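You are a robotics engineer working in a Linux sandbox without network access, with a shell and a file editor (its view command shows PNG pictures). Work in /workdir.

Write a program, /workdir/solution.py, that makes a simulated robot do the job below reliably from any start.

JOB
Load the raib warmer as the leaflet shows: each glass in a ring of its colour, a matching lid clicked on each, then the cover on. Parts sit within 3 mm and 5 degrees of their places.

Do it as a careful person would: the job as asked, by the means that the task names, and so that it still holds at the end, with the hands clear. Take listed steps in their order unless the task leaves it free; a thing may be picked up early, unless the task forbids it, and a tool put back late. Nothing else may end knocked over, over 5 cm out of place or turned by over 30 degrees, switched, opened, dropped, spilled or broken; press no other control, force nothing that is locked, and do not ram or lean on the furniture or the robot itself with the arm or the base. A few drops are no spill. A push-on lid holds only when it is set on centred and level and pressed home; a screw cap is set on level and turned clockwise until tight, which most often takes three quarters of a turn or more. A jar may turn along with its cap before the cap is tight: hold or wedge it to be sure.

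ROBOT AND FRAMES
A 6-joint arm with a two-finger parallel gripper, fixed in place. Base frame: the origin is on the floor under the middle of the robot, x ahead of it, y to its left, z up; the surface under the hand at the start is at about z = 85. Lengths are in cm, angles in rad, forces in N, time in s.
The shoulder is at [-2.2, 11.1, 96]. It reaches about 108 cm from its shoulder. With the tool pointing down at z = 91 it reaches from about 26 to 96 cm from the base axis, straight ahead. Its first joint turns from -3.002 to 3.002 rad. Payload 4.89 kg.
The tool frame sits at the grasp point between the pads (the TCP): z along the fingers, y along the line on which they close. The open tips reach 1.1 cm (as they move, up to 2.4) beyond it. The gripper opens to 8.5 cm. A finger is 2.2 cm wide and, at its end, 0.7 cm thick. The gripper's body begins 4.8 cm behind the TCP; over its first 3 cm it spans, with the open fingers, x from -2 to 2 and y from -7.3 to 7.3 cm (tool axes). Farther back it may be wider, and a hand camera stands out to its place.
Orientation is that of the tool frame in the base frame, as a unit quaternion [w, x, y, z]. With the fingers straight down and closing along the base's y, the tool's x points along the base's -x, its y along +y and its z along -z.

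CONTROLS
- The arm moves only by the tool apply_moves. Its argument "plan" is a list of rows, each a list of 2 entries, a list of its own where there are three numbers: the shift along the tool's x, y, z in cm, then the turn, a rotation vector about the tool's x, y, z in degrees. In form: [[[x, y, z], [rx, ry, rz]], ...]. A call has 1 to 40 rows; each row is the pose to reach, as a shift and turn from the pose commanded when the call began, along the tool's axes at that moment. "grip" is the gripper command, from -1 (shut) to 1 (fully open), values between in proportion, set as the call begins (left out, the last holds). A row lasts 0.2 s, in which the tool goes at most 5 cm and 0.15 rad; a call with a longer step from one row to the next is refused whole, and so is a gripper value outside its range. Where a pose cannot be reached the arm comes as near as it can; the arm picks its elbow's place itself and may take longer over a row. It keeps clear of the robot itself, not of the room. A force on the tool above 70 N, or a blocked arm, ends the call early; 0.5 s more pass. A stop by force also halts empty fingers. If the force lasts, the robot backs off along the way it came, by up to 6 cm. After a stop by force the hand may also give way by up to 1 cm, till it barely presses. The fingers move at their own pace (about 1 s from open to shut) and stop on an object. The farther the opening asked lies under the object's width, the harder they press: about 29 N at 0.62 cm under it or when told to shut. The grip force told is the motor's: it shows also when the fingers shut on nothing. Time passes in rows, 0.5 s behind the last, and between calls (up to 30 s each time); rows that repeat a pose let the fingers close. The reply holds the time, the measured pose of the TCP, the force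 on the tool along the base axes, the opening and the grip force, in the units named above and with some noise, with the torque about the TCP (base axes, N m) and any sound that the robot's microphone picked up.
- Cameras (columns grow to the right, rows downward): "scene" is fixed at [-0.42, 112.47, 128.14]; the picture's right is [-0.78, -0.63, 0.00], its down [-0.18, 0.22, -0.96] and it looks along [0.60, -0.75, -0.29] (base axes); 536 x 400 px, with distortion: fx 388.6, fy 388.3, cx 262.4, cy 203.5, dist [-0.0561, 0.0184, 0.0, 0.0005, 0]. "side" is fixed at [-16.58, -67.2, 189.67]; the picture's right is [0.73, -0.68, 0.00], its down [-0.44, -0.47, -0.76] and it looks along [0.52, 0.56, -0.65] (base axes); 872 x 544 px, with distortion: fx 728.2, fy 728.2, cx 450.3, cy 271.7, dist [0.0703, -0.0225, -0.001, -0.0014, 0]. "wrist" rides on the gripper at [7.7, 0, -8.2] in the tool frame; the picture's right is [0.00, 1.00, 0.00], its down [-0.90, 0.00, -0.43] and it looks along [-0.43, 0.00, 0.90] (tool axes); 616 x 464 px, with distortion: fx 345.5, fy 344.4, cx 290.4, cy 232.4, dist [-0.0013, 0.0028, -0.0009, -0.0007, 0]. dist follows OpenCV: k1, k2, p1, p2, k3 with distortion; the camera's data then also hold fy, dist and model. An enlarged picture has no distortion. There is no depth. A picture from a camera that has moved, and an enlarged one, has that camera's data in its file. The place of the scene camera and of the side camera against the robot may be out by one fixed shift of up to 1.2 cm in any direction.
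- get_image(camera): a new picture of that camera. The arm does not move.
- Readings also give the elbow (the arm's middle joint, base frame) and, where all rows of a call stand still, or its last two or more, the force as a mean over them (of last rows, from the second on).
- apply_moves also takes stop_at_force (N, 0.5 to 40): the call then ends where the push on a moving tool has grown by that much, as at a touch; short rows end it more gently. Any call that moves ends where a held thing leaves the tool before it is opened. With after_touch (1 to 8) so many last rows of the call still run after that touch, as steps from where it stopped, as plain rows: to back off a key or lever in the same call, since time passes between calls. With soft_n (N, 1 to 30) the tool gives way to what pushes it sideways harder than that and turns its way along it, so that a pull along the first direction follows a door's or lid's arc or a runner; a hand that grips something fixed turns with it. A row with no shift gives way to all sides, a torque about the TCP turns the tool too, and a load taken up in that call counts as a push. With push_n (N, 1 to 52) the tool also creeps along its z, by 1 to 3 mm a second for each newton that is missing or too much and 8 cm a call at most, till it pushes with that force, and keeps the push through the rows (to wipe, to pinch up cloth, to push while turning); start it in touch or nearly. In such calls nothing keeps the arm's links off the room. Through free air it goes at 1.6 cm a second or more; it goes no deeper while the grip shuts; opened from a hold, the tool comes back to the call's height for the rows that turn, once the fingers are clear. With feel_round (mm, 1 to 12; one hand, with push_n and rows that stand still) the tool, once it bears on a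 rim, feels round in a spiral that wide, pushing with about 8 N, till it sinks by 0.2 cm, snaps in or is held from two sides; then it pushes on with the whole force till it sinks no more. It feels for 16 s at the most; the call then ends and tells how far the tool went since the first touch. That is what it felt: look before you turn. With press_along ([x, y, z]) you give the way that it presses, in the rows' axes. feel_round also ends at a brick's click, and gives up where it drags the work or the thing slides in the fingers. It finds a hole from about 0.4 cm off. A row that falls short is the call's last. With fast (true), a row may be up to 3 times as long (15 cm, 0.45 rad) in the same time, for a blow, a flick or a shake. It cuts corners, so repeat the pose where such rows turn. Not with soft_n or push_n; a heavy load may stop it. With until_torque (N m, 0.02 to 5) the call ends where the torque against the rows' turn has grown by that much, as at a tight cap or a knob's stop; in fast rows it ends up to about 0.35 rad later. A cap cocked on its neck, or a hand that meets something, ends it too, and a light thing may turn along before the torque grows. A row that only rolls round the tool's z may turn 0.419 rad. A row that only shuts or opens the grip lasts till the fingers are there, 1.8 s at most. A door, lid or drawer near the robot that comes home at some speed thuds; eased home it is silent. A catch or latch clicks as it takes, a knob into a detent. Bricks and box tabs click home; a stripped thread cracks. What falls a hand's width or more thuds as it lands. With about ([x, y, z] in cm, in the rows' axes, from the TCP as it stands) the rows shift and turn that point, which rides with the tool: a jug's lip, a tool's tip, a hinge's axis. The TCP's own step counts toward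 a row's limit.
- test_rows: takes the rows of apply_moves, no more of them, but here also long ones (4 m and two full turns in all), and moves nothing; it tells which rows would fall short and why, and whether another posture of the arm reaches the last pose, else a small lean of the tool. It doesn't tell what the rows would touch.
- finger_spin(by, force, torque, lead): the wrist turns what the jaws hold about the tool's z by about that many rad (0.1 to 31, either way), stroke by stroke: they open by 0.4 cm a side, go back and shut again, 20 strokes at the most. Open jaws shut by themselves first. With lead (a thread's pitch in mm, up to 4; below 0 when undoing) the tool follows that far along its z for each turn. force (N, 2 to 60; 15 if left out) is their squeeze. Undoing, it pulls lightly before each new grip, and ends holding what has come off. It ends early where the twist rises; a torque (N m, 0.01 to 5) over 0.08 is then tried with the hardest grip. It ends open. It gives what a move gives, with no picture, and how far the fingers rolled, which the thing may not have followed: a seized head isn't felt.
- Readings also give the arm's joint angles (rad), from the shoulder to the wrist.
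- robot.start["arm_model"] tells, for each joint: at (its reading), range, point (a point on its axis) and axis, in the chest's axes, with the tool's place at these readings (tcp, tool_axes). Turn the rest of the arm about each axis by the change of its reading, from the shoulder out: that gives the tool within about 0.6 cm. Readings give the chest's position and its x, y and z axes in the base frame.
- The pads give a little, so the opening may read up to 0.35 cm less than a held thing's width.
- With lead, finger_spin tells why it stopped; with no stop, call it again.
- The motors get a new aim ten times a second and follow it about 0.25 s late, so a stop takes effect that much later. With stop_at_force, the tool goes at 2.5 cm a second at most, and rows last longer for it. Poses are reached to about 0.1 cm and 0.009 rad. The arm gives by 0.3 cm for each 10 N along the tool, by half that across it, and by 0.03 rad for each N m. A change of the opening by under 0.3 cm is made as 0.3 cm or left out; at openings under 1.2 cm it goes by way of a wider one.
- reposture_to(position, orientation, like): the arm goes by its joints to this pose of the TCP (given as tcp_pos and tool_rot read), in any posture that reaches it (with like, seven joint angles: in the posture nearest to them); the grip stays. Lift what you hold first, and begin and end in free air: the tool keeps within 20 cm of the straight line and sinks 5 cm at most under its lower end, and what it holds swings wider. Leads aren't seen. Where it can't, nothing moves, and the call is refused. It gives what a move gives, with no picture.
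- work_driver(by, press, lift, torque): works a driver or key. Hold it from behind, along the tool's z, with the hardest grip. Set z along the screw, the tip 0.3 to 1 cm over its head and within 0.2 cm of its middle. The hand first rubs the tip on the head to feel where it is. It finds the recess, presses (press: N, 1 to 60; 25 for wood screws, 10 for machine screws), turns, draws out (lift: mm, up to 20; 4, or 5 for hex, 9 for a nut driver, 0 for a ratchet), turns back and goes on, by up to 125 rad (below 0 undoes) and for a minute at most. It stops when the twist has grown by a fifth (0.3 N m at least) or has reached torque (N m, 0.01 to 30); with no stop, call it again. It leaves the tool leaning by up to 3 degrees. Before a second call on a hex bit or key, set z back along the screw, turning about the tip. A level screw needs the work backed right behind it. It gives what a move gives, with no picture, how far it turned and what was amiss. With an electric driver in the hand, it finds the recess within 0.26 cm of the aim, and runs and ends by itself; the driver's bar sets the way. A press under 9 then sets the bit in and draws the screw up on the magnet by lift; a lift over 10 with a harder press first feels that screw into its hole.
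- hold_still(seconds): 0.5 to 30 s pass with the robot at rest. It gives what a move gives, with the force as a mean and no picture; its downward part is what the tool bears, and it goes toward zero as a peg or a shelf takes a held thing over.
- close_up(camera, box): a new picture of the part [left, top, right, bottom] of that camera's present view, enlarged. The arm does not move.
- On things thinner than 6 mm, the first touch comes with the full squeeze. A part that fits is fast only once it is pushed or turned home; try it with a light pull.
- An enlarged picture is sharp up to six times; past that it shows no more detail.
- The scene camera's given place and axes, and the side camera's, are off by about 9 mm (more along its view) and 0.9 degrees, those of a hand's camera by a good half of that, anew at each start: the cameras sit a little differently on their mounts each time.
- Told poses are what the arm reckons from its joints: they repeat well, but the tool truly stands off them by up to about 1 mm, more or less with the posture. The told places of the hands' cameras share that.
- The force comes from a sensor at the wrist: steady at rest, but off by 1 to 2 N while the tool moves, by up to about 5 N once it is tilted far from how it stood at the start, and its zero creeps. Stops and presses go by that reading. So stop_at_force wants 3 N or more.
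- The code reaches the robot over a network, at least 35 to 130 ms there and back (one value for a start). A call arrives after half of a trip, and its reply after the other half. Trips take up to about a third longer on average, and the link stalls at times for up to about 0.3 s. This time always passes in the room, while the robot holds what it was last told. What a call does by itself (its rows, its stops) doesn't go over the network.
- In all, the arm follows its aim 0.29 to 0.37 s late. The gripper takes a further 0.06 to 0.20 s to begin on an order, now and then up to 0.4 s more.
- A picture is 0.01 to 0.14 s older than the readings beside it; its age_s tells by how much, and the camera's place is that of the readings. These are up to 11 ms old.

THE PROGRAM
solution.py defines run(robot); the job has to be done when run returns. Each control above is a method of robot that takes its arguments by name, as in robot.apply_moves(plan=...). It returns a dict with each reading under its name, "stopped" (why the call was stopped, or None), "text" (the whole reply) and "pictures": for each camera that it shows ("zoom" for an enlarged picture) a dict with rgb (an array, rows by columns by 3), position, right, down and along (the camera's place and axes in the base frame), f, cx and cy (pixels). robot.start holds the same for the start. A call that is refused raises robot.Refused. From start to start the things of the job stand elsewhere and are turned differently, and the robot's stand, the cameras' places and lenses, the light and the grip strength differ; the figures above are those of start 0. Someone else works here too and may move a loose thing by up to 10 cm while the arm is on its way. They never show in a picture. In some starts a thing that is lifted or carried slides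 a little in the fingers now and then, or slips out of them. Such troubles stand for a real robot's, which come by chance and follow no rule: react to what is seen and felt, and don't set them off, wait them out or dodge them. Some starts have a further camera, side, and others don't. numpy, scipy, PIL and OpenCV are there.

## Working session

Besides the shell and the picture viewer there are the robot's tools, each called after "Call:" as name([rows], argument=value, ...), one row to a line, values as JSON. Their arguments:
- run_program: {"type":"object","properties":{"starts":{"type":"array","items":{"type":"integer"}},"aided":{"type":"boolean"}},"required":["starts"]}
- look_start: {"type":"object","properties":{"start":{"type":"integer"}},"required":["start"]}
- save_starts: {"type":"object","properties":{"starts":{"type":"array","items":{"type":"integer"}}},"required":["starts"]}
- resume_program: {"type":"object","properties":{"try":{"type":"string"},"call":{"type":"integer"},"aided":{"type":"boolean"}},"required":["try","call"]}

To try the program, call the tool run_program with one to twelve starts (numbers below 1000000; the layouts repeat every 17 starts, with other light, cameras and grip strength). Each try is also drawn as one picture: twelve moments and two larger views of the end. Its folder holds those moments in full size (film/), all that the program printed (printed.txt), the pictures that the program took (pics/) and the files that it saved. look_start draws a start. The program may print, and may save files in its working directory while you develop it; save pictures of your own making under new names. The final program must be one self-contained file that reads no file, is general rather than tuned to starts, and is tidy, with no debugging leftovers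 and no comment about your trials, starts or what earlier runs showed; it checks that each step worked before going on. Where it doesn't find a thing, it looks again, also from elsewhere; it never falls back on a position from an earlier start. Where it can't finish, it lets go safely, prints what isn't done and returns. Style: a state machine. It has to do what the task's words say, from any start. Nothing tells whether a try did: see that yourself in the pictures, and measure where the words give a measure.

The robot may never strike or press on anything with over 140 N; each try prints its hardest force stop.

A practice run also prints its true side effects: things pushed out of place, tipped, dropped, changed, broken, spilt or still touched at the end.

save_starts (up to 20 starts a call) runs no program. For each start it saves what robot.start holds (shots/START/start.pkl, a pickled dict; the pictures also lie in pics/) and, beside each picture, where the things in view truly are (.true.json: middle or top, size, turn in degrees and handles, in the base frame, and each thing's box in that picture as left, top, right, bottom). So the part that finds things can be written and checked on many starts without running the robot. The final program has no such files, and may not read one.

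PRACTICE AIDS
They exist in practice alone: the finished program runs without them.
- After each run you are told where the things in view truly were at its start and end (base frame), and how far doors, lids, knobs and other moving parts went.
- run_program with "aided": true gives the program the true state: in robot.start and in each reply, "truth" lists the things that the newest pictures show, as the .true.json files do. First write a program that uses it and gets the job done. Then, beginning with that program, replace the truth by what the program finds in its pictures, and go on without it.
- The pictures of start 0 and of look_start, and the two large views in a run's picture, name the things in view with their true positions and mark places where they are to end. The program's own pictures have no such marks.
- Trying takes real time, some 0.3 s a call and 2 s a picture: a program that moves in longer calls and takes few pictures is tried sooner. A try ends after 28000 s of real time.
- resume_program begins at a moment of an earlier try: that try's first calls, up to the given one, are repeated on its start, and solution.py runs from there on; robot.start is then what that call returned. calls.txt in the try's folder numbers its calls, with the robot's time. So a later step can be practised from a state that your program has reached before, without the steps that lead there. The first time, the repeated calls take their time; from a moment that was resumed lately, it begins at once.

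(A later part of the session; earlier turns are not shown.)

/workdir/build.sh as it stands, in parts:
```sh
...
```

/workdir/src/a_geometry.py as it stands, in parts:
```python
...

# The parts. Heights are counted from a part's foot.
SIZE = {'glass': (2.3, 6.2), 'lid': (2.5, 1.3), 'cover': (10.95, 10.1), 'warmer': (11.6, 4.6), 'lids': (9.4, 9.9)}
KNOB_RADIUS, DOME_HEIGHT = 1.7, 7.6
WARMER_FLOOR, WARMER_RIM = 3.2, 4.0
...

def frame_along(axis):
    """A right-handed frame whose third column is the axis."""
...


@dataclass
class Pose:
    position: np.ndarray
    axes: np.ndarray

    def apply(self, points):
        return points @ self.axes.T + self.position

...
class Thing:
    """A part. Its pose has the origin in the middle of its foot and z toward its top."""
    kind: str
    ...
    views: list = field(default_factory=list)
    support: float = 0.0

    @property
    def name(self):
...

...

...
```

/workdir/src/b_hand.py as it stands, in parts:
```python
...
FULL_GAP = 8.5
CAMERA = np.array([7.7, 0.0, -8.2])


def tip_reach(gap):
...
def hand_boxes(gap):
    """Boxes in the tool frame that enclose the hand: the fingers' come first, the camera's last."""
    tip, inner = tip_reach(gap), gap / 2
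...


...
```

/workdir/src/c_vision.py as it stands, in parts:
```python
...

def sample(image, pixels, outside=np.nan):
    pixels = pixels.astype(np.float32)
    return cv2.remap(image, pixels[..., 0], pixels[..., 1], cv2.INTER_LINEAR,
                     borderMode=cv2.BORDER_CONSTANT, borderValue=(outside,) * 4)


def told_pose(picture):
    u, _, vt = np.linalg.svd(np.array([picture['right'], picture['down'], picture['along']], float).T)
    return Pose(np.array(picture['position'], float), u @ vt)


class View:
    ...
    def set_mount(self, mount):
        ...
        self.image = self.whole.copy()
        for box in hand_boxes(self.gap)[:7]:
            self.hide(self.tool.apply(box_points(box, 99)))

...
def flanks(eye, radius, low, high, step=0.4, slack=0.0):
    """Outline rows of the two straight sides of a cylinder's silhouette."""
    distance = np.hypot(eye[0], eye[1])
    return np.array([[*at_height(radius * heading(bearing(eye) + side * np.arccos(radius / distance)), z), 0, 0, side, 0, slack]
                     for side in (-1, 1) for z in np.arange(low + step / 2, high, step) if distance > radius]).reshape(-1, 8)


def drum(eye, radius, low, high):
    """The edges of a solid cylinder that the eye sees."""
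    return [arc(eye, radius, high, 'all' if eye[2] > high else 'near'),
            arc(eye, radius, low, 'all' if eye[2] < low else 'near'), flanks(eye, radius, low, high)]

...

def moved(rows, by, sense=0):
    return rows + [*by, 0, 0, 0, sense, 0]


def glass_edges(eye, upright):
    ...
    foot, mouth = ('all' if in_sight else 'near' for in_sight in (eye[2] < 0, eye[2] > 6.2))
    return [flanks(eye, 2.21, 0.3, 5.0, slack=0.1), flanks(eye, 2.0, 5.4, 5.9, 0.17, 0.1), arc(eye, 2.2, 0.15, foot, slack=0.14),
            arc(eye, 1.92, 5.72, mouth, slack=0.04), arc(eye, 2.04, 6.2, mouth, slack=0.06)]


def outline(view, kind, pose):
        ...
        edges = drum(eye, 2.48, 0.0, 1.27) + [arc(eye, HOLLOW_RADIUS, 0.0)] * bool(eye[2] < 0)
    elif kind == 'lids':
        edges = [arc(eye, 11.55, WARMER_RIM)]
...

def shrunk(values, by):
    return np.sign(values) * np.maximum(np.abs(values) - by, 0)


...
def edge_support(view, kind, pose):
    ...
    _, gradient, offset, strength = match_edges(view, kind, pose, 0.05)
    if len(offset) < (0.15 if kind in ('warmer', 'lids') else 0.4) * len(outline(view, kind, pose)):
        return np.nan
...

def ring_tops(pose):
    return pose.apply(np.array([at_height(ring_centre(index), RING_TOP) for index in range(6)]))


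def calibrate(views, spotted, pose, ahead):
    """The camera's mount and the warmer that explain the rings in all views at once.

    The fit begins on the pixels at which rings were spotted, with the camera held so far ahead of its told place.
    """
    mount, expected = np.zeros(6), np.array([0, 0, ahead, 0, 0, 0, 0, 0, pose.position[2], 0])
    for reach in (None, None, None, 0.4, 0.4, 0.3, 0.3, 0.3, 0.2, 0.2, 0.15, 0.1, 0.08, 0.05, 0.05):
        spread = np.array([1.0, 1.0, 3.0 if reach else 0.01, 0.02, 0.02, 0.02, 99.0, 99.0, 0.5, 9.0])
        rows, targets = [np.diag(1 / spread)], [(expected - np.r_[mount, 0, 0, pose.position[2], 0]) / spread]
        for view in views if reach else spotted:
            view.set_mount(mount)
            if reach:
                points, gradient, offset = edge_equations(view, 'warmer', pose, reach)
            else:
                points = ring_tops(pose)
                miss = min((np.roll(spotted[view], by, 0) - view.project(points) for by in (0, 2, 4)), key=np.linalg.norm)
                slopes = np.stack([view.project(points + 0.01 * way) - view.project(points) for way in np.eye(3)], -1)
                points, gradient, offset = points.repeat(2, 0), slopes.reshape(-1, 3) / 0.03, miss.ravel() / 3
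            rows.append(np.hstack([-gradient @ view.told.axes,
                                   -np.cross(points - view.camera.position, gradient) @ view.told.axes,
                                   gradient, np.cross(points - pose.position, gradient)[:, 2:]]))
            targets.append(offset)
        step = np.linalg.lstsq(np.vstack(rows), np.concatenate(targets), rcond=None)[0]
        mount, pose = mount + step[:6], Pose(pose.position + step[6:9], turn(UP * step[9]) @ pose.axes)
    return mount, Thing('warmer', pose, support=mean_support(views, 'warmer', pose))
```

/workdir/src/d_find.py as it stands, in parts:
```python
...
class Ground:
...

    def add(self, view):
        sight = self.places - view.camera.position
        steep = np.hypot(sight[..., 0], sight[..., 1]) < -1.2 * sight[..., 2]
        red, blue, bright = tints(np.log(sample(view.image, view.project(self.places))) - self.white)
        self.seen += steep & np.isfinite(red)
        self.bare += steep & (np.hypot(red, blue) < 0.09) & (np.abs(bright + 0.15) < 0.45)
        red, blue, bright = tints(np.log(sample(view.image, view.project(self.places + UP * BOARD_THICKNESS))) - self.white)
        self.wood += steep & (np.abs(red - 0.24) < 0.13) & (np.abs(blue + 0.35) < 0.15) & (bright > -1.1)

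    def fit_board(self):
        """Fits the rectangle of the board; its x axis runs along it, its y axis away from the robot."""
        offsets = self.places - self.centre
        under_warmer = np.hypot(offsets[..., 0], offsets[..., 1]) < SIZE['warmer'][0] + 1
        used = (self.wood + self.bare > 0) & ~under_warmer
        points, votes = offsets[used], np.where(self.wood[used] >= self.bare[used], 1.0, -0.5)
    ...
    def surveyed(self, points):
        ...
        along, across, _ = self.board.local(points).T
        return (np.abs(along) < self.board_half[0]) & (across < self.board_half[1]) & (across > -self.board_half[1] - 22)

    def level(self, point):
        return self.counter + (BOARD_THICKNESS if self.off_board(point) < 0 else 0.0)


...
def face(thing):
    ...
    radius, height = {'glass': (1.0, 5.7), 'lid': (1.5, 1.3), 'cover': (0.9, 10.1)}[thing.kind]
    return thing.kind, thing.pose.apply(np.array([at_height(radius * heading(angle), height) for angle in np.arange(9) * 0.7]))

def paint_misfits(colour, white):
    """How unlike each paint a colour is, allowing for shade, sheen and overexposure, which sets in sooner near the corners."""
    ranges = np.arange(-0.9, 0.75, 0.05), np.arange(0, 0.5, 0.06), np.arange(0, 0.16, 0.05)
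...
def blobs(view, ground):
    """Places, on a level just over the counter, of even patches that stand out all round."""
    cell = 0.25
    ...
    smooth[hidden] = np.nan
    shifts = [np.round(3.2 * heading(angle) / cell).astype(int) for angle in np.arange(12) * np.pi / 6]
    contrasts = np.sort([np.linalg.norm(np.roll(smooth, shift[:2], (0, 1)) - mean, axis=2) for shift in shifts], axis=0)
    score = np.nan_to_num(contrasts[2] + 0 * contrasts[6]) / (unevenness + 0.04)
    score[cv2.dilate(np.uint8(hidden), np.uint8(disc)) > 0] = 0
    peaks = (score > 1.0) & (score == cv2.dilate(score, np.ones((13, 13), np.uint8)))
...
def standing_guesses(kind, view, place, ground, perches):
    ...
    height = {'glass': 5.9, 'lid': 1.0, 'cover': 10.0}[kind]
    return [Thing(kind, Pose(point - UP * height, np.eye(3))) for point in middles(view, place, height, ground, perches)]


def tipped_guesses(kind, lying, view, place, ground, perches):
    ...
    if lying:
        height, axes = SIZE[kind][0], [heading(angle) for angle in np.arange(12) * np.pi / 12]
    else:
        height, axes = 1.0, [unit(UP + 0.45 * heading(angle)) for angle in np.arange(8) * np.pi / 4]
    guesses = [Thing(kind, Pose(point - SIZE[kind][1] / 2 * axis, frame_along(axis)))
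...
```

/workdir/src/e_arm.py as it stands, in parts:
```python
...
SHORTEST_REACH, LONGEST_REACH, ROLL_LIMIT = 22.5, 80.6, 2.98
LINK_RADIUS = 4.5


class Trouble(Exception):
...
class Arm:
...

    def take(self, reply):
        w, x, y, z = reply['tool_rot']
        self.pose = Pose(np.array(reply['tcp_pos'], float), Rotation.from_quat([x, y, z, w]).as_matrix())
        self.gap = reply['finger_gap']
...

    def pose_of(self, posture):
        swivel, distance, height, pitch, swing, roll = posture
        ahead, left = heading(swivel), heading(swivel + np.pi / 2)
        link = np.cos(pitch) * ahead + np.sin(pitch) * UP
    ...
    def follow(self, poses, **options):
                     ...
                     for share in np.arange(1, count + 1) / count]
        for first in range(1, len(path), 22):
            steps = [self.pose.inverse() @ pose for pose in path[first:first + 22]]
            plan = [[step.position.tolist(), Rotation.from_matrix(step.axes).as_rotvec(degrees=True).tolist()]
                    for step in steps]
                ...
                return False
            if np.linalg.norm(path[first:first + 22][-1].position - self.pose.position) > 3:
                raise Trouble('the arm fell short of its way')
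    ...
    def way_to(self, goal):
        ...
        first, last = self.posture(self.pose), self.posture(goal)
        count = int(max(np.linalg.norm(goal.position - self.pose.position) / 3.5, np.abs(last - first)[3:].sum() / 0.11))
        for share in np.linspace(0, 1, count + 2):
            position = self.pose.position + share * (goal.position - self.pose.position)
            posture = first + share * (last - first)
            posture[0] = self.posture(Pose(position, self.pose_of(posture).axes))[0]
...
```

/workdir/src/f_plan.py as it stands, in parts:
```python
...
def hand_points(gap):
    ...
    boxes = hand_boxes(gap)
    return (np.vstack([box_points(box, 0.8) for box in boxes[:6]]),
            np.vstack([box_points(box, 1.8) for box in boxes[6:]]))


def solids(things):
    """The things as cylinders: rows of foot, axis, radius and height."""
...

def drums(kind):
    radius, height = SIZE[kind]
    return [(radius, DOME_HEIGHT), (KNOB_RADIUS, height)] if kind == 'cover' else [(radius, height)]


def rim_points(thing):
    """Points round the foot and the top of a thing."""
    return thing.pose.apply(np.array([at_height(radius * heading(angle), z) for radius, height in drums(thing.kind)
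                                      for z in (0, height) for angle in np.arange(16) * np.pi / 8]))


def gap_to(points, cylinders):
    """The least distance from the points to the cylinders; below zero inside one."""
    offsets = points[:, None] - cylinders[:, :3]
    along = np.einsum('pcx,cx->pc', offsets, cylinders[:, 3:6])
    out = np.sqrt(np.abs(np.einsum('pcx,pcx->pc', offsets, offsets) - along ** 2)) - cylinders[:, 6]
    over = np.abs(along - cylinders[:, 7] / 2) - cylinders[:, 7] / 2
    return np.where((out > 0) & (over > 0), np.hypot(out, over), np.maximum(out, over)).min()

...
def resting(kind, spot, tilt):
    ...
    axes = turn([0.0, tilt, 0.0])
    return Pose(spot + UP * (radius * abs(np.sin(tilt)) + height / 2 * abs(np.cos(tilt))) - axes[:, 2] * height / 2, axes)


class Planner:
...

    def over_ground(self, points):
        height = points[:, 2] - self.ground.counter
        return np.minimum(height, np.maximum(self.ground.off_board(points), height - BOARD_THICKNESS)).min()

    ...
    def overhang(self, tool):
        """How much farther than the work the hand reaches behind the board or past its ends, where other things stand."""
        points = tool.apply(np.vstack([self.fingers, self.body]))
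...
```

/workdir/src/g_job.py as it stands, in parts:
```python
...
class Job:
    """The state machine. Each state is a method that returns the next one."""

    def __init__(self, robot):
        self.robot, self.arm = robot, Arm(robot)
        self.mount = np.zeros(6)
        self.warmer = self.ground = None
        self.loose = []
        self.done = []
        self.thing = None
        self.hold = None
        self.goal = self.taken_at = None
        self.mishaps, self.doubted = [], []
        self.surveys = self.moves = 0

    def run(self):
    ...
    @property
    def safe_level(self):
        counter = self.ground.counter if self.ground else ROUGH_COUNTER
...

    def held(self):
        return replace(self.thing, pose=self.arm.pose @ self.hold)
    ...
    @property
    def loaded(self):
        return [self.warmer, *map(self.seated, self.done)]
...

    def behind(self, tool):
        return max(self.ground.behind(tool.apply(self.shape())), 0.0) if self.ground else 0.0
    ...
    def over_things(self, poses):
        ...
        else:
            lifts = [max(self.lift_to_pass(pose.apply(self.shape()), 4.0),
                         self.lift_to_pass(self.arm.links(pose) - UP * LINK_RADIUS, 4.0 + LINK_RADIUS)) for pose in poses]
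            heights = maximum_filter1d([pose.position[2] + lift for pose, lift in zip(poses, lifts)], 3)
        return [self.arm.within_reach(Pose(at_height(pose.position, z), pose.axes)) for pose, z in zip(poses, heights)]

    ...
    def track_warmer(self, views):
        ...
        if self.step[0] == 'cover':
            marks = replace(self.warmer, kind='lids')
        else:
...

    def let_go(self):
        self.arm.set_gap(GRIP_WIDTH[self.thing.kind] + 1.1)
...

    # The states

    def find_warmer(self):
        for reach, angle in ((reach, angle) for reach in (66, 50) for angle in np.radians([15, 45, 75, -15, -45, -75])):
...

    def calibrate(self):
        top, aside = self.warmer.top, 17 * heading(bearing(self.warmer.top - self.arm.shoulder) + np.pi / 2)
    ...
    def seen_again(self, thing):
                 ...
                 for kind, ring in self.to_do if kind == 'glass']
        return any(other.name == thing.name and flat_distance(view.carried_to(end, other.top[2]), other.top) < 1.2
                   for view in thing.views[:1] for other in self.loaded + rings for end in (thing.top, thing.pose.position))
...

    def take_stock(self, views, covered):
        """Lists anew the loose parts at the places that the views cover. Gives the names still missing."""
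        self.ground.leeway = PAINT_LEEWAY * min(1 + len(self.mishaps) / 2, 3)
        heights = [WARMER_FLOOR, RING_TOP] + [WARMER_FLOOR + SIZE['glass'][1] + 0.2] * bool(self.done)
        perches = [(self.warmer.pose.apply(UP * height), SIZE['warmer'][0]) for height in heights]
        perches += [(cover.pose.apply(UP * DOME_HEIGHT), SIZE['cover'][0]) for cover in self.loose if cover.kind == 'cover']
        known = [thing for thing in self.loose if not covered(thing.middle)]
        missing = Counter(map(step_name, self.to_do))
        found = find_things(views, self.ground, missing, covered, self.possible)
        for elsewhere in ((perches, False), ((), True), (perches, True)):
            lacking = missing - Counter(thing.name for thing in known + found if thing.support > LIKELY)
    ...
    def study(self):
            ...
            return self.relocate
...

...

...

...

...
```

```bash
cd /workdir; python3 - <<'E'
from ed import *
# ---- geometry
sub('a','''# The parts. Heights are counted from a part's foot.
SIZE = {'glass': (2.3, 6.2), 'lid': (2.5, 1.3), 'cover': (10.95, 10.1), 'warmer': (11.6, 4.6), 'lids': (9.4, 9.9)}
''','''# The parts' radii and heights, counted from a part's foot. 'loaded' is the warmer with all its glasses and lids.
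SIZE = {'glass': (2.3, 6.2), 'lid': (2.5, 1.3), 'cover': (10.95, 10.1), 'warmer': (11.6, 4.6), 'loaded': (11.6, 9.9)}
''')
sub('a','''def frame_along(axis):''','''def circle(radius, height, count):
    """Points spread evenly round the z axis."""
    return np.array([at_height(radius * heading(angle), height) for angle in np.arange(count) * 2 * np.pi / count])


def frame_along(axis):''')
sub('a','''    """A part. Its pose has the origin in the middle of its foot and z toward its top."""''','''    """A part, with the views that showed it and the share of its outline that they bore out.

    Its pose has the origin in the middle of its foot and z toward its top.
    """''')
sub('a','''    support: float = 0.0
''','''    support: float = 0.0
    studied: bool = False
''')
sub('a','''@dataclass
class Pose:
''','''@dataclass
class Pose:
    """A frame: its origin, and its axes as the columns of a matrix."""
''')
sub('a','''    def apply(self, points):
''','''    def apply(self, points):
''')
# ---- hand
sub('b','''CAMERA = np.array([7.7, 0.0, -8.2])
''','''CAMERA = np.array([7.7, 0.0, -8.2])
FINGER_BOXES = 6
''')
sub('b','''the fingers' come first, the camera's last."""''','''the fingers', the palm's, and those farther back."""''')
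# ---- vision
sub('c','hand_boxes(self.gap)[:7]','hand_boxes(self.gap)[:FINGER_BOXES + 1]')
sub('c','''def sample(image, pixels, outside=np.nan):
    pixels''','''def sample(image, pixels):
    """The image's values at the pixels; NaN outside it."""
    pixels''')
sub('c','borderValue=(outside,) * 4','borderValue=(np.nan,) * 4')
sub('c','''def told_pose(picture):
''','''def told_pose(picture):
    """The camera's frame as the robot tells it."""
''')
between('c','''    distance = np.hypot(eye[0], eye[1])
''','''

def drum''','''    distance = np.hypot(eye[0], eye[1])
    if distance <= radius:
        return np.zeros((0, 8))
    aside = np.arccos(radius / distance)
    return np.array([[*at_height(radius * heading(bearing(eye) + side * aside), z), 0, 0, side, 0, slack]
                     for side in (-1, 1) for z in np.arange(low + step / 2, high, step)])
''')
sub('c','''def moved(rows, by, sense=0):
''','''def moved(rows, by, sense=0):
    """Outline rows, shifted and given a sense."""
''')
sub('c','''    return [flanks(eye, 2.21, 0.3, 5.0, slack=0.1), flanks(eye, 2.0, 5.4, 5.9, 0.17, 0.1), arc(eye, 2.2, 0.15, foot, slack=0.14),
            arc(eye, 1.92, 5.72, mouth, slack=0.04), arc(eye, 2.04, 6.2, mouth, slack=0.06)]
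''','''    return [flanks(eye, 2.21, 0.3, 5.0, slack=0.1), flanks(eye, 2.0, 5.4, 5.9, 0.17, 0.1),
            arc(eye, 2.2, 0.15, foot, slack=0.14), arc(eye, 1.92, 5.72, mouth, slack=0.04),
            arc(eye, 2.04, 6.2, mouth, slack=0.06)]
''')
sub('c',"elif kind == 'lids':","elif kind == 'loaded':")
sub('c',"('warmer', 'lids')","('warmer', 'loaded')")
sub('c','''def shrunk(values, by):
''','''def shrunk(values, by):
    """The values, each brought so much nearer to zero."""
''')
between('c','''def ring_tops(pose):''',None,'''def ring_tops(pose):
    return pose.apply(circle(RING_PITCH, RING_TOP, 6))


def ring_equations(view, pixels, pose):
    """As edge_equations, for bringing the six rings' middles onto the pixels at which they were spotted."""
    points = ring_tops(pose)
    miss = min((np.roll(pixels, by, 0) - view.project(points) for by in (0, 2, 4)), key=np.linalg.norm)
    slopes = np.stack([view.project(points + 0.01 * way) - view.project(points) for way in np.eye(3)], -1) / 0.01
    return points.repeat(2, 0), slopes.reshape(-1, 3) / 3, miss.ravel() / 3


def calibrate(views, spotted, pose, ahead):
    """The camera's mount and the warmer that explain the rings in all views at once.

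    The fit begins on the pixels at which rings were spotted, with the camera held so far ahead of its told place.
    Its unknowns are the mount's shift and turn, and the warmer's shift and yaw.
    """
    mount, expected = np.zeros(6), np.array([0, 0, ahead, 0, 0, 0, 0, 0, pose.position[2], 0])
    for reach in (None, None, None, 0.4, 0.4, 0.3, 0.3, 0.3, 0.2, 0.2, 0.15, 0.1, 0.08, 0.05, 0.05):
        spread = np.array([1.0, 1.0, 3.0 if reach else 0.01, 0.02, 0.02, 0.02, 99.0, 99.0, 0.5, 9.0])
        rows, targets = [np.diag(1 / spread)], [(expected - np.r_[mount, 0, 0, pose.position[2], 0]) / spread]
        for view in views if reach else spotted:
            view.set_mount(mount)
            if reach:
                points, gradient, offset = edge_equations(view, 'warmer', pose, reach)
            else:
                points, gradient, offset = ring_equations(view, spotted[view], pose)
            rows.append(np.hstack([-gradient @ view.told.axes,
                                   -np.cross(points - view.camera.position, gradient) @ view.told.axes,
                                   gradient, np.cross(points - pose.position, gradient)[:, 2:]]))
            targets.append(offset)
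        step = np.linalg.lstsq(np.vstack(rows), np.concatenate(targets), rcond=None)[0]
        mount, pose = mount + step[:6], Pose(pose.position + step[6:9], turn(UP * step[9]) @ pose.axes)
    return mount, Thing('warmer', pose, support=mean_support(views, 'warmer', pose))
''')
# ---- find
between('d','''    def add(self, view):''','''    def fit_board''','''    def add(self, view):
        """Counts what the view shows of the places that it sees steeply enough."""
        def tints_at(height):
            return tints(np.log(sample(view.image, view.project(self.places + UP * height))) - self.white)

        sight = self.places - view.camera.position
        steep = np.hypot(sight[..., 0], sight[..., 1]) < -1.2 * sight[..., 2]
        red, blue, bright = tints_at(0.0)
        self.seen += steep & np.isfinite(red)
        self.bare += steep & (np.hypot(red, blue) < 0.09) & (np.abs(bright + 0.15) < 0.45)
        red, blue, bright = tints_at(BOARD_THICKNESS)
        self.wood += steep & (np.abs(red - 0.24) < 0.13) & (np.abs(blue + 0.35) < 0.15) & (bright > -1.1)

''')
sub('d','''        return (np.abs(along) < self.board_half[0]) & (across < self.board_half[1]) & (across > -self.board_half[1] - 22)
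''','''        length, width = self.board_half
        return (np.abs(along) < length) & (across < width) & (across > -width - 22)
''')
sub('d','''    def level(self, point):
''','''    def level(self, point):
        """The height of the board or the counter under the point."""
''')
sub('d','''thing.pose.apply(np.array([at_height(radius * heading(angle), height) for angle in np.arange(9) * 0.7]))''','''thing.pose.apply(circle(radius, height, 9))''')
sub('d','''allowing for shade, sheen and overexposure, which sets in sooner near the corners."""''','''allowing for shade, sheen, and overexposure that may set in sooner."""''')
sub('d','''    shifts = [np.round(3.2 * heading(angle) / cell).astype(int) for angle in np.arange(12) * np.pi / 6]
    contrasts = np.sort([np.linalg.norm(np.roll(smooth, shift[:2], (0, 1)) - mean, axis=2) for shift in shifts], axis=0)
    score = np.nan_to_num(contrasts[2] + 0 * contrasts[6]) / (unevenness + 0.04)
''','''    shifts = np.round(circle(3.2, 0, 12)[:, :2] / cell).astype(int)
    contrasts = np.sort([np.linalg.norm(np.roll(smooth, shift, (0, 1)) - mean, axis=2) for shift in shifts], axis=0)
    mostly_in_view = np.isfinite(contrasts[len(shifts) // 2])
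    score = np.where(mostly_in_view, contrasts[2], 0) / (unevenness + 0.04)
''')
sub('d','''    """Places, on a level just over the counter, of even patches that stand out all round."""''','''    """Even patches that stand out all round, on a level just over the counter: each one's score, place and colour."""''')
sub('d','''    return [Thing(kind, Pose(point - UP * height, np.eye(3))) for point in middles(view, place, height, ground, perches)]
''','''    tops = middles(view, place, height, ground, perches)
    return [Thing(kind, Pose(top - UP * height, np.eye(3))) for top in tops]
''')
sub('d','''        height, axes = SIZE[kind][0], [heading(angle) for angle in np.arange(12) * np.pi / 12]
''','''        height, axes = SIZE[kind][0], circle(1.0, 0.0, 24)[:12]
''')
sub('d','''[unit(UP + 0.45 * heading(angle)) for angle in np.arange(8) * np.pi / 4]''','''[unit(axis) for axis in circle(0.45, 1.0, 8)]''')
# ---- arm
sub('e','''        count = int(max(np.linalg.norm(goal.position - self.pose.position) / 3.5, np.abs(last - first)[3:].sum() / 0.11))
        for share in np.linspace(0, 1, count + 2):
            position = self.pose.position + share * (goal.position - self.pose.position)
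''','''        way = goal.position - self.pose.position
        count = int(max(np.linalg.norm(way) / 3.5, np.abs(last - first)[3:].sum() / 0.11))
        for share in np.linspace(0, 1, count + 2):
            position = self.pose.position + share * way
''')
sub('e','''    def take(self, reply):
''','''    def take(self, reply):
        """Notes a reply's readings, and whether a click was heard."""
''')
sub('e','''    def pose_of(self, posture):
''','''    def pose_of(self, posture):
        """The inverse of posture."""
''')
sub('e','''        for first in range(1, len(path), 22):
            steps = [self.pose.inverse() @ pose for pose in path[first:first + 22]]
''','''        for first in range(1, len(path), ROWS_A_CALL):
            stretch = path[first:first + ROWS_A_CALL]
            steps = [self.pose.inverse() @ pose for pose in stretch]
''')
sub('e','path[first:first + 22][-1].position','stretch[-1].position')
sub('e','''LINK_RADIUS = 4.5
''','''LINK_RADIUS = 4.5
ROWS_A_CALL = 22
''')
# ---- plan
sub('f','''    return (np.vstack([box_points(box, 0.8) for box in boxes[:6]]),
            np.vstack([box_points(box, 1.8) for box in boxes[6:]]))''','''    return (np.vstack([box_points(box, 0.8) for box in boxes[:FINGER_BOXES]]),
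            np.vstack([box_points(box, 1.8) for box in boxes[FINGER_BOXES:]]))''')
between('f','''def solids(things):''','''def gap_to''','''def drums(kind):
    """The radii and heights of the cylinders that make up a part."""
    radius, height = SIZE[kind]
    return [(radius, DOME_HEIGHT), (KNOB_RADIUS, height)] if kind == 'cover' else [(radius, height)]


def solids(things):
    """The things as cylinders: rows of foot, axis, radius and height."""
    return np.array([[*thing.pose.position, *thing.pose.axis, *size] for thing in things for size in drums(thing.kind)])


def rim_points(thing):
    """Points round the foot and the top of a thing."""
    rims = [circle(radius, z, 16) for radius, height in drums(thing.kind) for z in (0, height)]
    return thing.pose.apply(np.vstack(rims))


''')
sub('f','''    return Pose(spot + UP * (radius * abs(np.sin(tilt)) + height / 2 * abs(np.cos(tilt))) - axes[:, 2] * height / 2, axes)
''','''    middle = spot + UP * (radius * abs(np.sin(tilt)) + height / 2 * abs(np.cos(tilt)))
    return Pose(middle - axes[:, 2] * height / 2, axes)
''')
sub('f','''"""How much farther than the work the hand reaches behind the board or past its ends, where other things stand."""''','''"""How much farther than the work the hand reaches behind the board or past its ends, toward other things."""''')
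sub('f','''    def over_ground(self, points):
''','''    def over_ground(self, points):
        """The least distance from the points to the counter and the board."""
''')
# ---- job
sub('g','''        self.mount = np.zeros(6)
        self.warmer = self.ground = None
        self.loose = []
        self.done = []
        self.thing = None
        self.hold = None
        self.goal = self.taken_at = None
        self.mishaps, self.doubted = [], []
        self.surveys = self.moves = 0
''','''        self.mount = np.zeros(6)          # the camera's shift and turn from its told place
        self.warmer = self.ground = None
        self.loose = []                   # the parts that wait to be loaded
        self.done = []                    # the steps that are done and checked
        self.thing = None                 # the part being worked on
        self.hold = None                  # its pose in the tool frame, while it is held
        self.taken_at = None              # the tool's pose when it was taken
        self.goal = None                  # where its foot is to go
        self.mishaps = []                 # the tool's poses at the troubles of this step
        self.doubted = []                 # parts of this step that were not where they had been seen
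        self.surveys = self.moves = 0
''')
sub('g',"kind='lids'","kind='loaded'")
sub('g','''            lifts = [max(self.lift_to_pass(pose.apply(self.shape()), 4.0),
                         self.lift_to_pass(self.arm.links(pose) - UP * LINK_RADIUS, 4.0 + LINK_RADIUS)) for pose in poses]
''','''            lifts = [max(self.lift_to_pass(pose.apply(self.shape()), 4.0),
                         self.lift_to_pass(self.arm.links(pose) - UP * LINK_RADIUS, 4.0 + LINK_RADIUS))
                     for pose in poses]
''')
between('g','''        return any(other.name == thing.name and flat_distance(view.carried_to''','''    def take_stock''','''        return any(flat_distance(view.carried_to(end, other.top[2]), other.top) < 1.2
                   for other in self.loaded + rings if other.name == thing.name
                   for view in thing.views[:1] for end in (thing.top, thing.pose.position))

    def sunk(self, thing):
        """Whether the part would reach into the ground, the warmer or what is loaded."""
        level = self.ground.counter + BOARD_THICKNESS * (self.ground.off_board(thing.middle) < -1.5)
        ends = self.warmer.pose.local(np.array([thing.pose.position, thing.top]))
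        in_warmer = (np.hypot(ends[:, 0], ends[:, 1]) < SIZE['warmer'][0] - 0.3) & (ends[:, 2] < WARMER_FLOOR - 0.5)
        return in_warmer.any() or thing.lowest < level - 0.8 or gap_to(thing.middle[None], solids(self.loaded)) < -0.3

    def leans_on_nothing(self, thing):
        """Whether the part is a tilted lid with neither the board's edge nor another part near it."""
        if thing.kind != 'lid' or not 0.25 < abs(np.sin(thing.tilt)) < 0.95 or self.ground.near_edge(thing.middle, 2.8):
            return False
        others = [other for other in self.loose if flat_distance(other.middle, thing.middle) > 2]
        return gap_to(thing.middle[None], solids(self.loaded + others)) > 3.0

    def possible(self, thing):
        """False for a part that cannot rest so, or that nearer looks have refuted."""
        doubts = sum(np.linalg.norm(other.middle - thing.middle) < 1.5
                     for other in self.doubted if other.name == thing.name)
        return not (doubts >= 2 or self.sunk(thing) or self.leans_on_nothing(thing) or self.seen_again(thing))

    def perches(self):
        """The round tops on which a part may have come to rest: each one's middle and radius."""
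        heights = [WARMER_FLOOR, RING_TOP] + [WARMER_FLOOR + SIZE['glass'][1] + 0.2] * bool(self.done)
        covers = [thing for thing in self.loose if thing.kind == 'cover']
        return ([(self.warmer.pose.apply(UP * height), SIZE['warmer'][0]) for height in heights]
                + [(cover.pose.apply(UP * DOME_HEIGHT), SIZE['cover'][0]) for cover in covers])

''')
between('g','''        heights = [WARMER_FLOOR, RING_TOP] + [WARMER_FLOOR + SIZE['glass'][1] + 0.2] * bool(self.done)
        perches = [''','''        known = [''','')
sub('g','''((perches, False), ((), True), (perches, True))''','''((self.perches(), False), ((), True), (self.perches(), True))''')
sub('g','''        self.thing.pose = seen.pose
        return self.approach''','''        self.thing.pose, self.thing.studied = seen.pose, True
        return self.approach''')
sub('g','''        if thing.tilt == 0 and right_way_round''','''        if not thing.studied and thing.tilt == 0 and right_way_round''')
sub('g','''views=[], support=1.0)''','''views=[], support=1.0, studied=False)''')
sub('g','''False if the part does not show there, or has another colour after all."""''','''False if the part does not show there, or shows another colour."""''')
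sub('g','''        tips = Pose(at_height(lid.top, self.seated(self.step).top[2]) + UP * tip_reach(0), DOWN)
        poses = (Pose(tips.position, turn(UP * spin) @ DOWN) for spin in np.radians(np.arange(0, 360, 10)))
        tool = min(filter(arm.reaches, poses), key=self.effort)
        self.travel(tool.shifted(UP * 1.2))
''','''        top = at_height(lid.top, self.seated(self.step).top[2])
        leans = np.outer([0.0, -0.15, -0.3], heading(bearing(top - arm.shoulder) + np.pi / 2))
        turns = [turn(lean) @ turn(UP * spin) @ DOWN for lean in leans for spin in np.radians(np.arange(0, 360, 10))]
        poses = [Pose(top - tip_reach(0) * axes[:, 2], axes) for axes in turns]
        tool = min(poses, key=lambda pose: (not arm.reaches(pose), self.effort(pose)))
        self.travel(tool.shifted(UP * 1.2))
''')
sub('g','''            room = min([flat_distance(spot, thing.middle) - SIZE[thing.kind][0] for thing in [self.warmer, *self.loose]])
''','''            room = min(flat_distance(spot, thing.middle) - SIZE[thing.kind][0] for thing in [self.warmer, *self.loose])
''')
sub('g','''                tool, shortfall = planner.best((tool, cost + 2 * abs((tool @ self.hold).axis @ outward))
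                                               for pose in poses for tool, cost in self.placings(pose) if tool.axis[2] < 0)
''','''                options = [(tool, cost + 2 * abs((tool @ self.hold).axis @ outward))
                           for pose in poses for tool, cost in self.placings(pose) if tool.axis[2] < 0]
                tool, shortfall = planner.best(options)
''')
E
./build.sh final; awk 'length>120 {print FILENAME":"FNR": "length": "$0}' src/*.py; grep -n "'lids'" src/*.py dev.py
```

```text
1697 solution.py
```

```bash
cd /workdir; python3 - <<'E'
from ed import *
sub('g','''    """The state machine. Each state is a method that returns the next one."""
''','''    """The state machine. Each state is a method that returns the next one, or raises Trouble.

    At first:        find_warmer, calibrate, survey
    For each part:   choose, (study), approach, grip, aim, set_in, (press_held, press_top), check
    To take it anew: park, when it is held unsuitably; relocate, when it is not where it was seen
    After a trouble: recover, then follow_warmer or relocate; give_up after too many at one step
    At last:         withdraw
    """
''')
def doc(sig,text,f='g'): sub(f,sig+'\n',sig+'\n        """'+text+'"""\n')
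doc('    def safe_level(self):','The height over which the hand and what it holds meet none of the parts.')
doc('    def held(self):','The held part, where it is now.')
doc('    def loaded(self):','The warmer and the parts in it.')
doc('    def behind(self, tool):','How far the hand would reach into the room behind the board.')
doc('    def let_go(self):','Opens just enough, rises clear, and only then opens wide.')
doc('    def find_warmer(self):','Looks over the counter, place after place, until the rings show.')
doc('    def calibrate(self):',"Finds the camera's mount and the warmer's exact place from views all round it.")
doc('    def grip(self):','Lowers the open fingers round the part, looks once more, shuts them and lifts.')
doc('    def check(self):','Counts the step as done once its part is seen to sit right.')
doc('    def withdraw(self):','Takes the hand clear.')
sub('g','''    # The states
''','''    # The states, each with what it alone needs
''')
E
./build.sh final; sed -n '/The states, each/,/def seen_again/p' src/g_job.py | head -5; ./build.sh dev;  python3 sv.py 017_start122 018_start138 026_start184 026_start180; python3 - <<'E'
exec(open('/workdir/t67.py').read().split('old=outline')[0])
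from oj import *
n=0
for name,pic,e,m in D[-14:]:
    job=job_at(name,*[(d['n'],d['state']) for d in pickle.load(open('runs/%s/snaps.pkl'%name,'rb'))['snaps'] if d['state']=='aim'][-1])
    job.arm.pose=Pose(*e['tool']); v=View(pic,m,Pose(*e['tool']),e['gap']); T={t['name']:t for t in e['truth']}
    job.measure_hold(v); ok=job.track_warmer([v]); h=job.held()
    print(name,ok,((job.warmer.pose.position-T['raib warmer']['centre'])-(h.middle-T['warmer cover']['centre']))[:2],np.degrees(h.tilt).round(1),round(job.warmer.support,2))
E
```

```text
1714 solution.py
    # The states, each with what it alone needs

    def find_warmer(self):
        """Looks over the counter, place after place, until the rings show."""
        for reach, angle in ((reach, angle) for reach in (66, 50) for angle in np.radians([15, 45, 75, -15, -45, -75])):
1815 solution.py
017_start122 t 5.7
018_start138 t 7.3
     green glass s0.84 n4 e[ 0.07 -0.04 -0.17] tilt 89/90 dir -1
026_start184 t 11.8
     pink glass s0.75 n2 e[ 0.02  0.11 -0.21] tilt 90/90 dir 179
     pink glass s0.85 n4 e[ 0.16  0.01 -0.22] tilt 88/90 dir -3
026_start180 t 6.6
     green glass s0.78 n4 e[-0.09 -0.1  -0.19] tilt 88/90 dir 178
025_start176 True [-0.08  0.08] 0.6 0.87
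025_start177 True [ 0.07 -0.03] 0.5 0.85
026_start169 True [0.02 0.03] 0.4 0.86
026_start178 True [-0.04 -0.01] 0.4 0.86
026_start179 True [0.03 0.14] 0.5 0.88
026_start180 True [-0.02  0.11] 2.3 0.85
026_start181 True [-0.02 -0.01] 0.7 0.87
026_start182 True [ 0.02 -0.02] 0.5 0.84
026_start183 True [0.05 0.07] 0.4 0.9
026_start184 True [0.1  0.09] 1.2 0.82
026_start185 True [-0.01 -0.06] 0.6 0.83
026_start186 True [0.03 0.09] 0.1 0.84
026_start187 True [0.03 0.1 ] 0.9 0.81
026_start188 True [ 0.01 -0.02] 0.5 0.83
```

```bash
cd /workdir; ./build.sh final; cp -r src src_bak7; grep -nE "truth|print|open\(" solution.py
```

```text
1714 solution.py
1135:                print(f'{step_name(self.step)}: {trouble}')
1139:            print(f'Not done: the {step_name(step)} is not in its place.')
```

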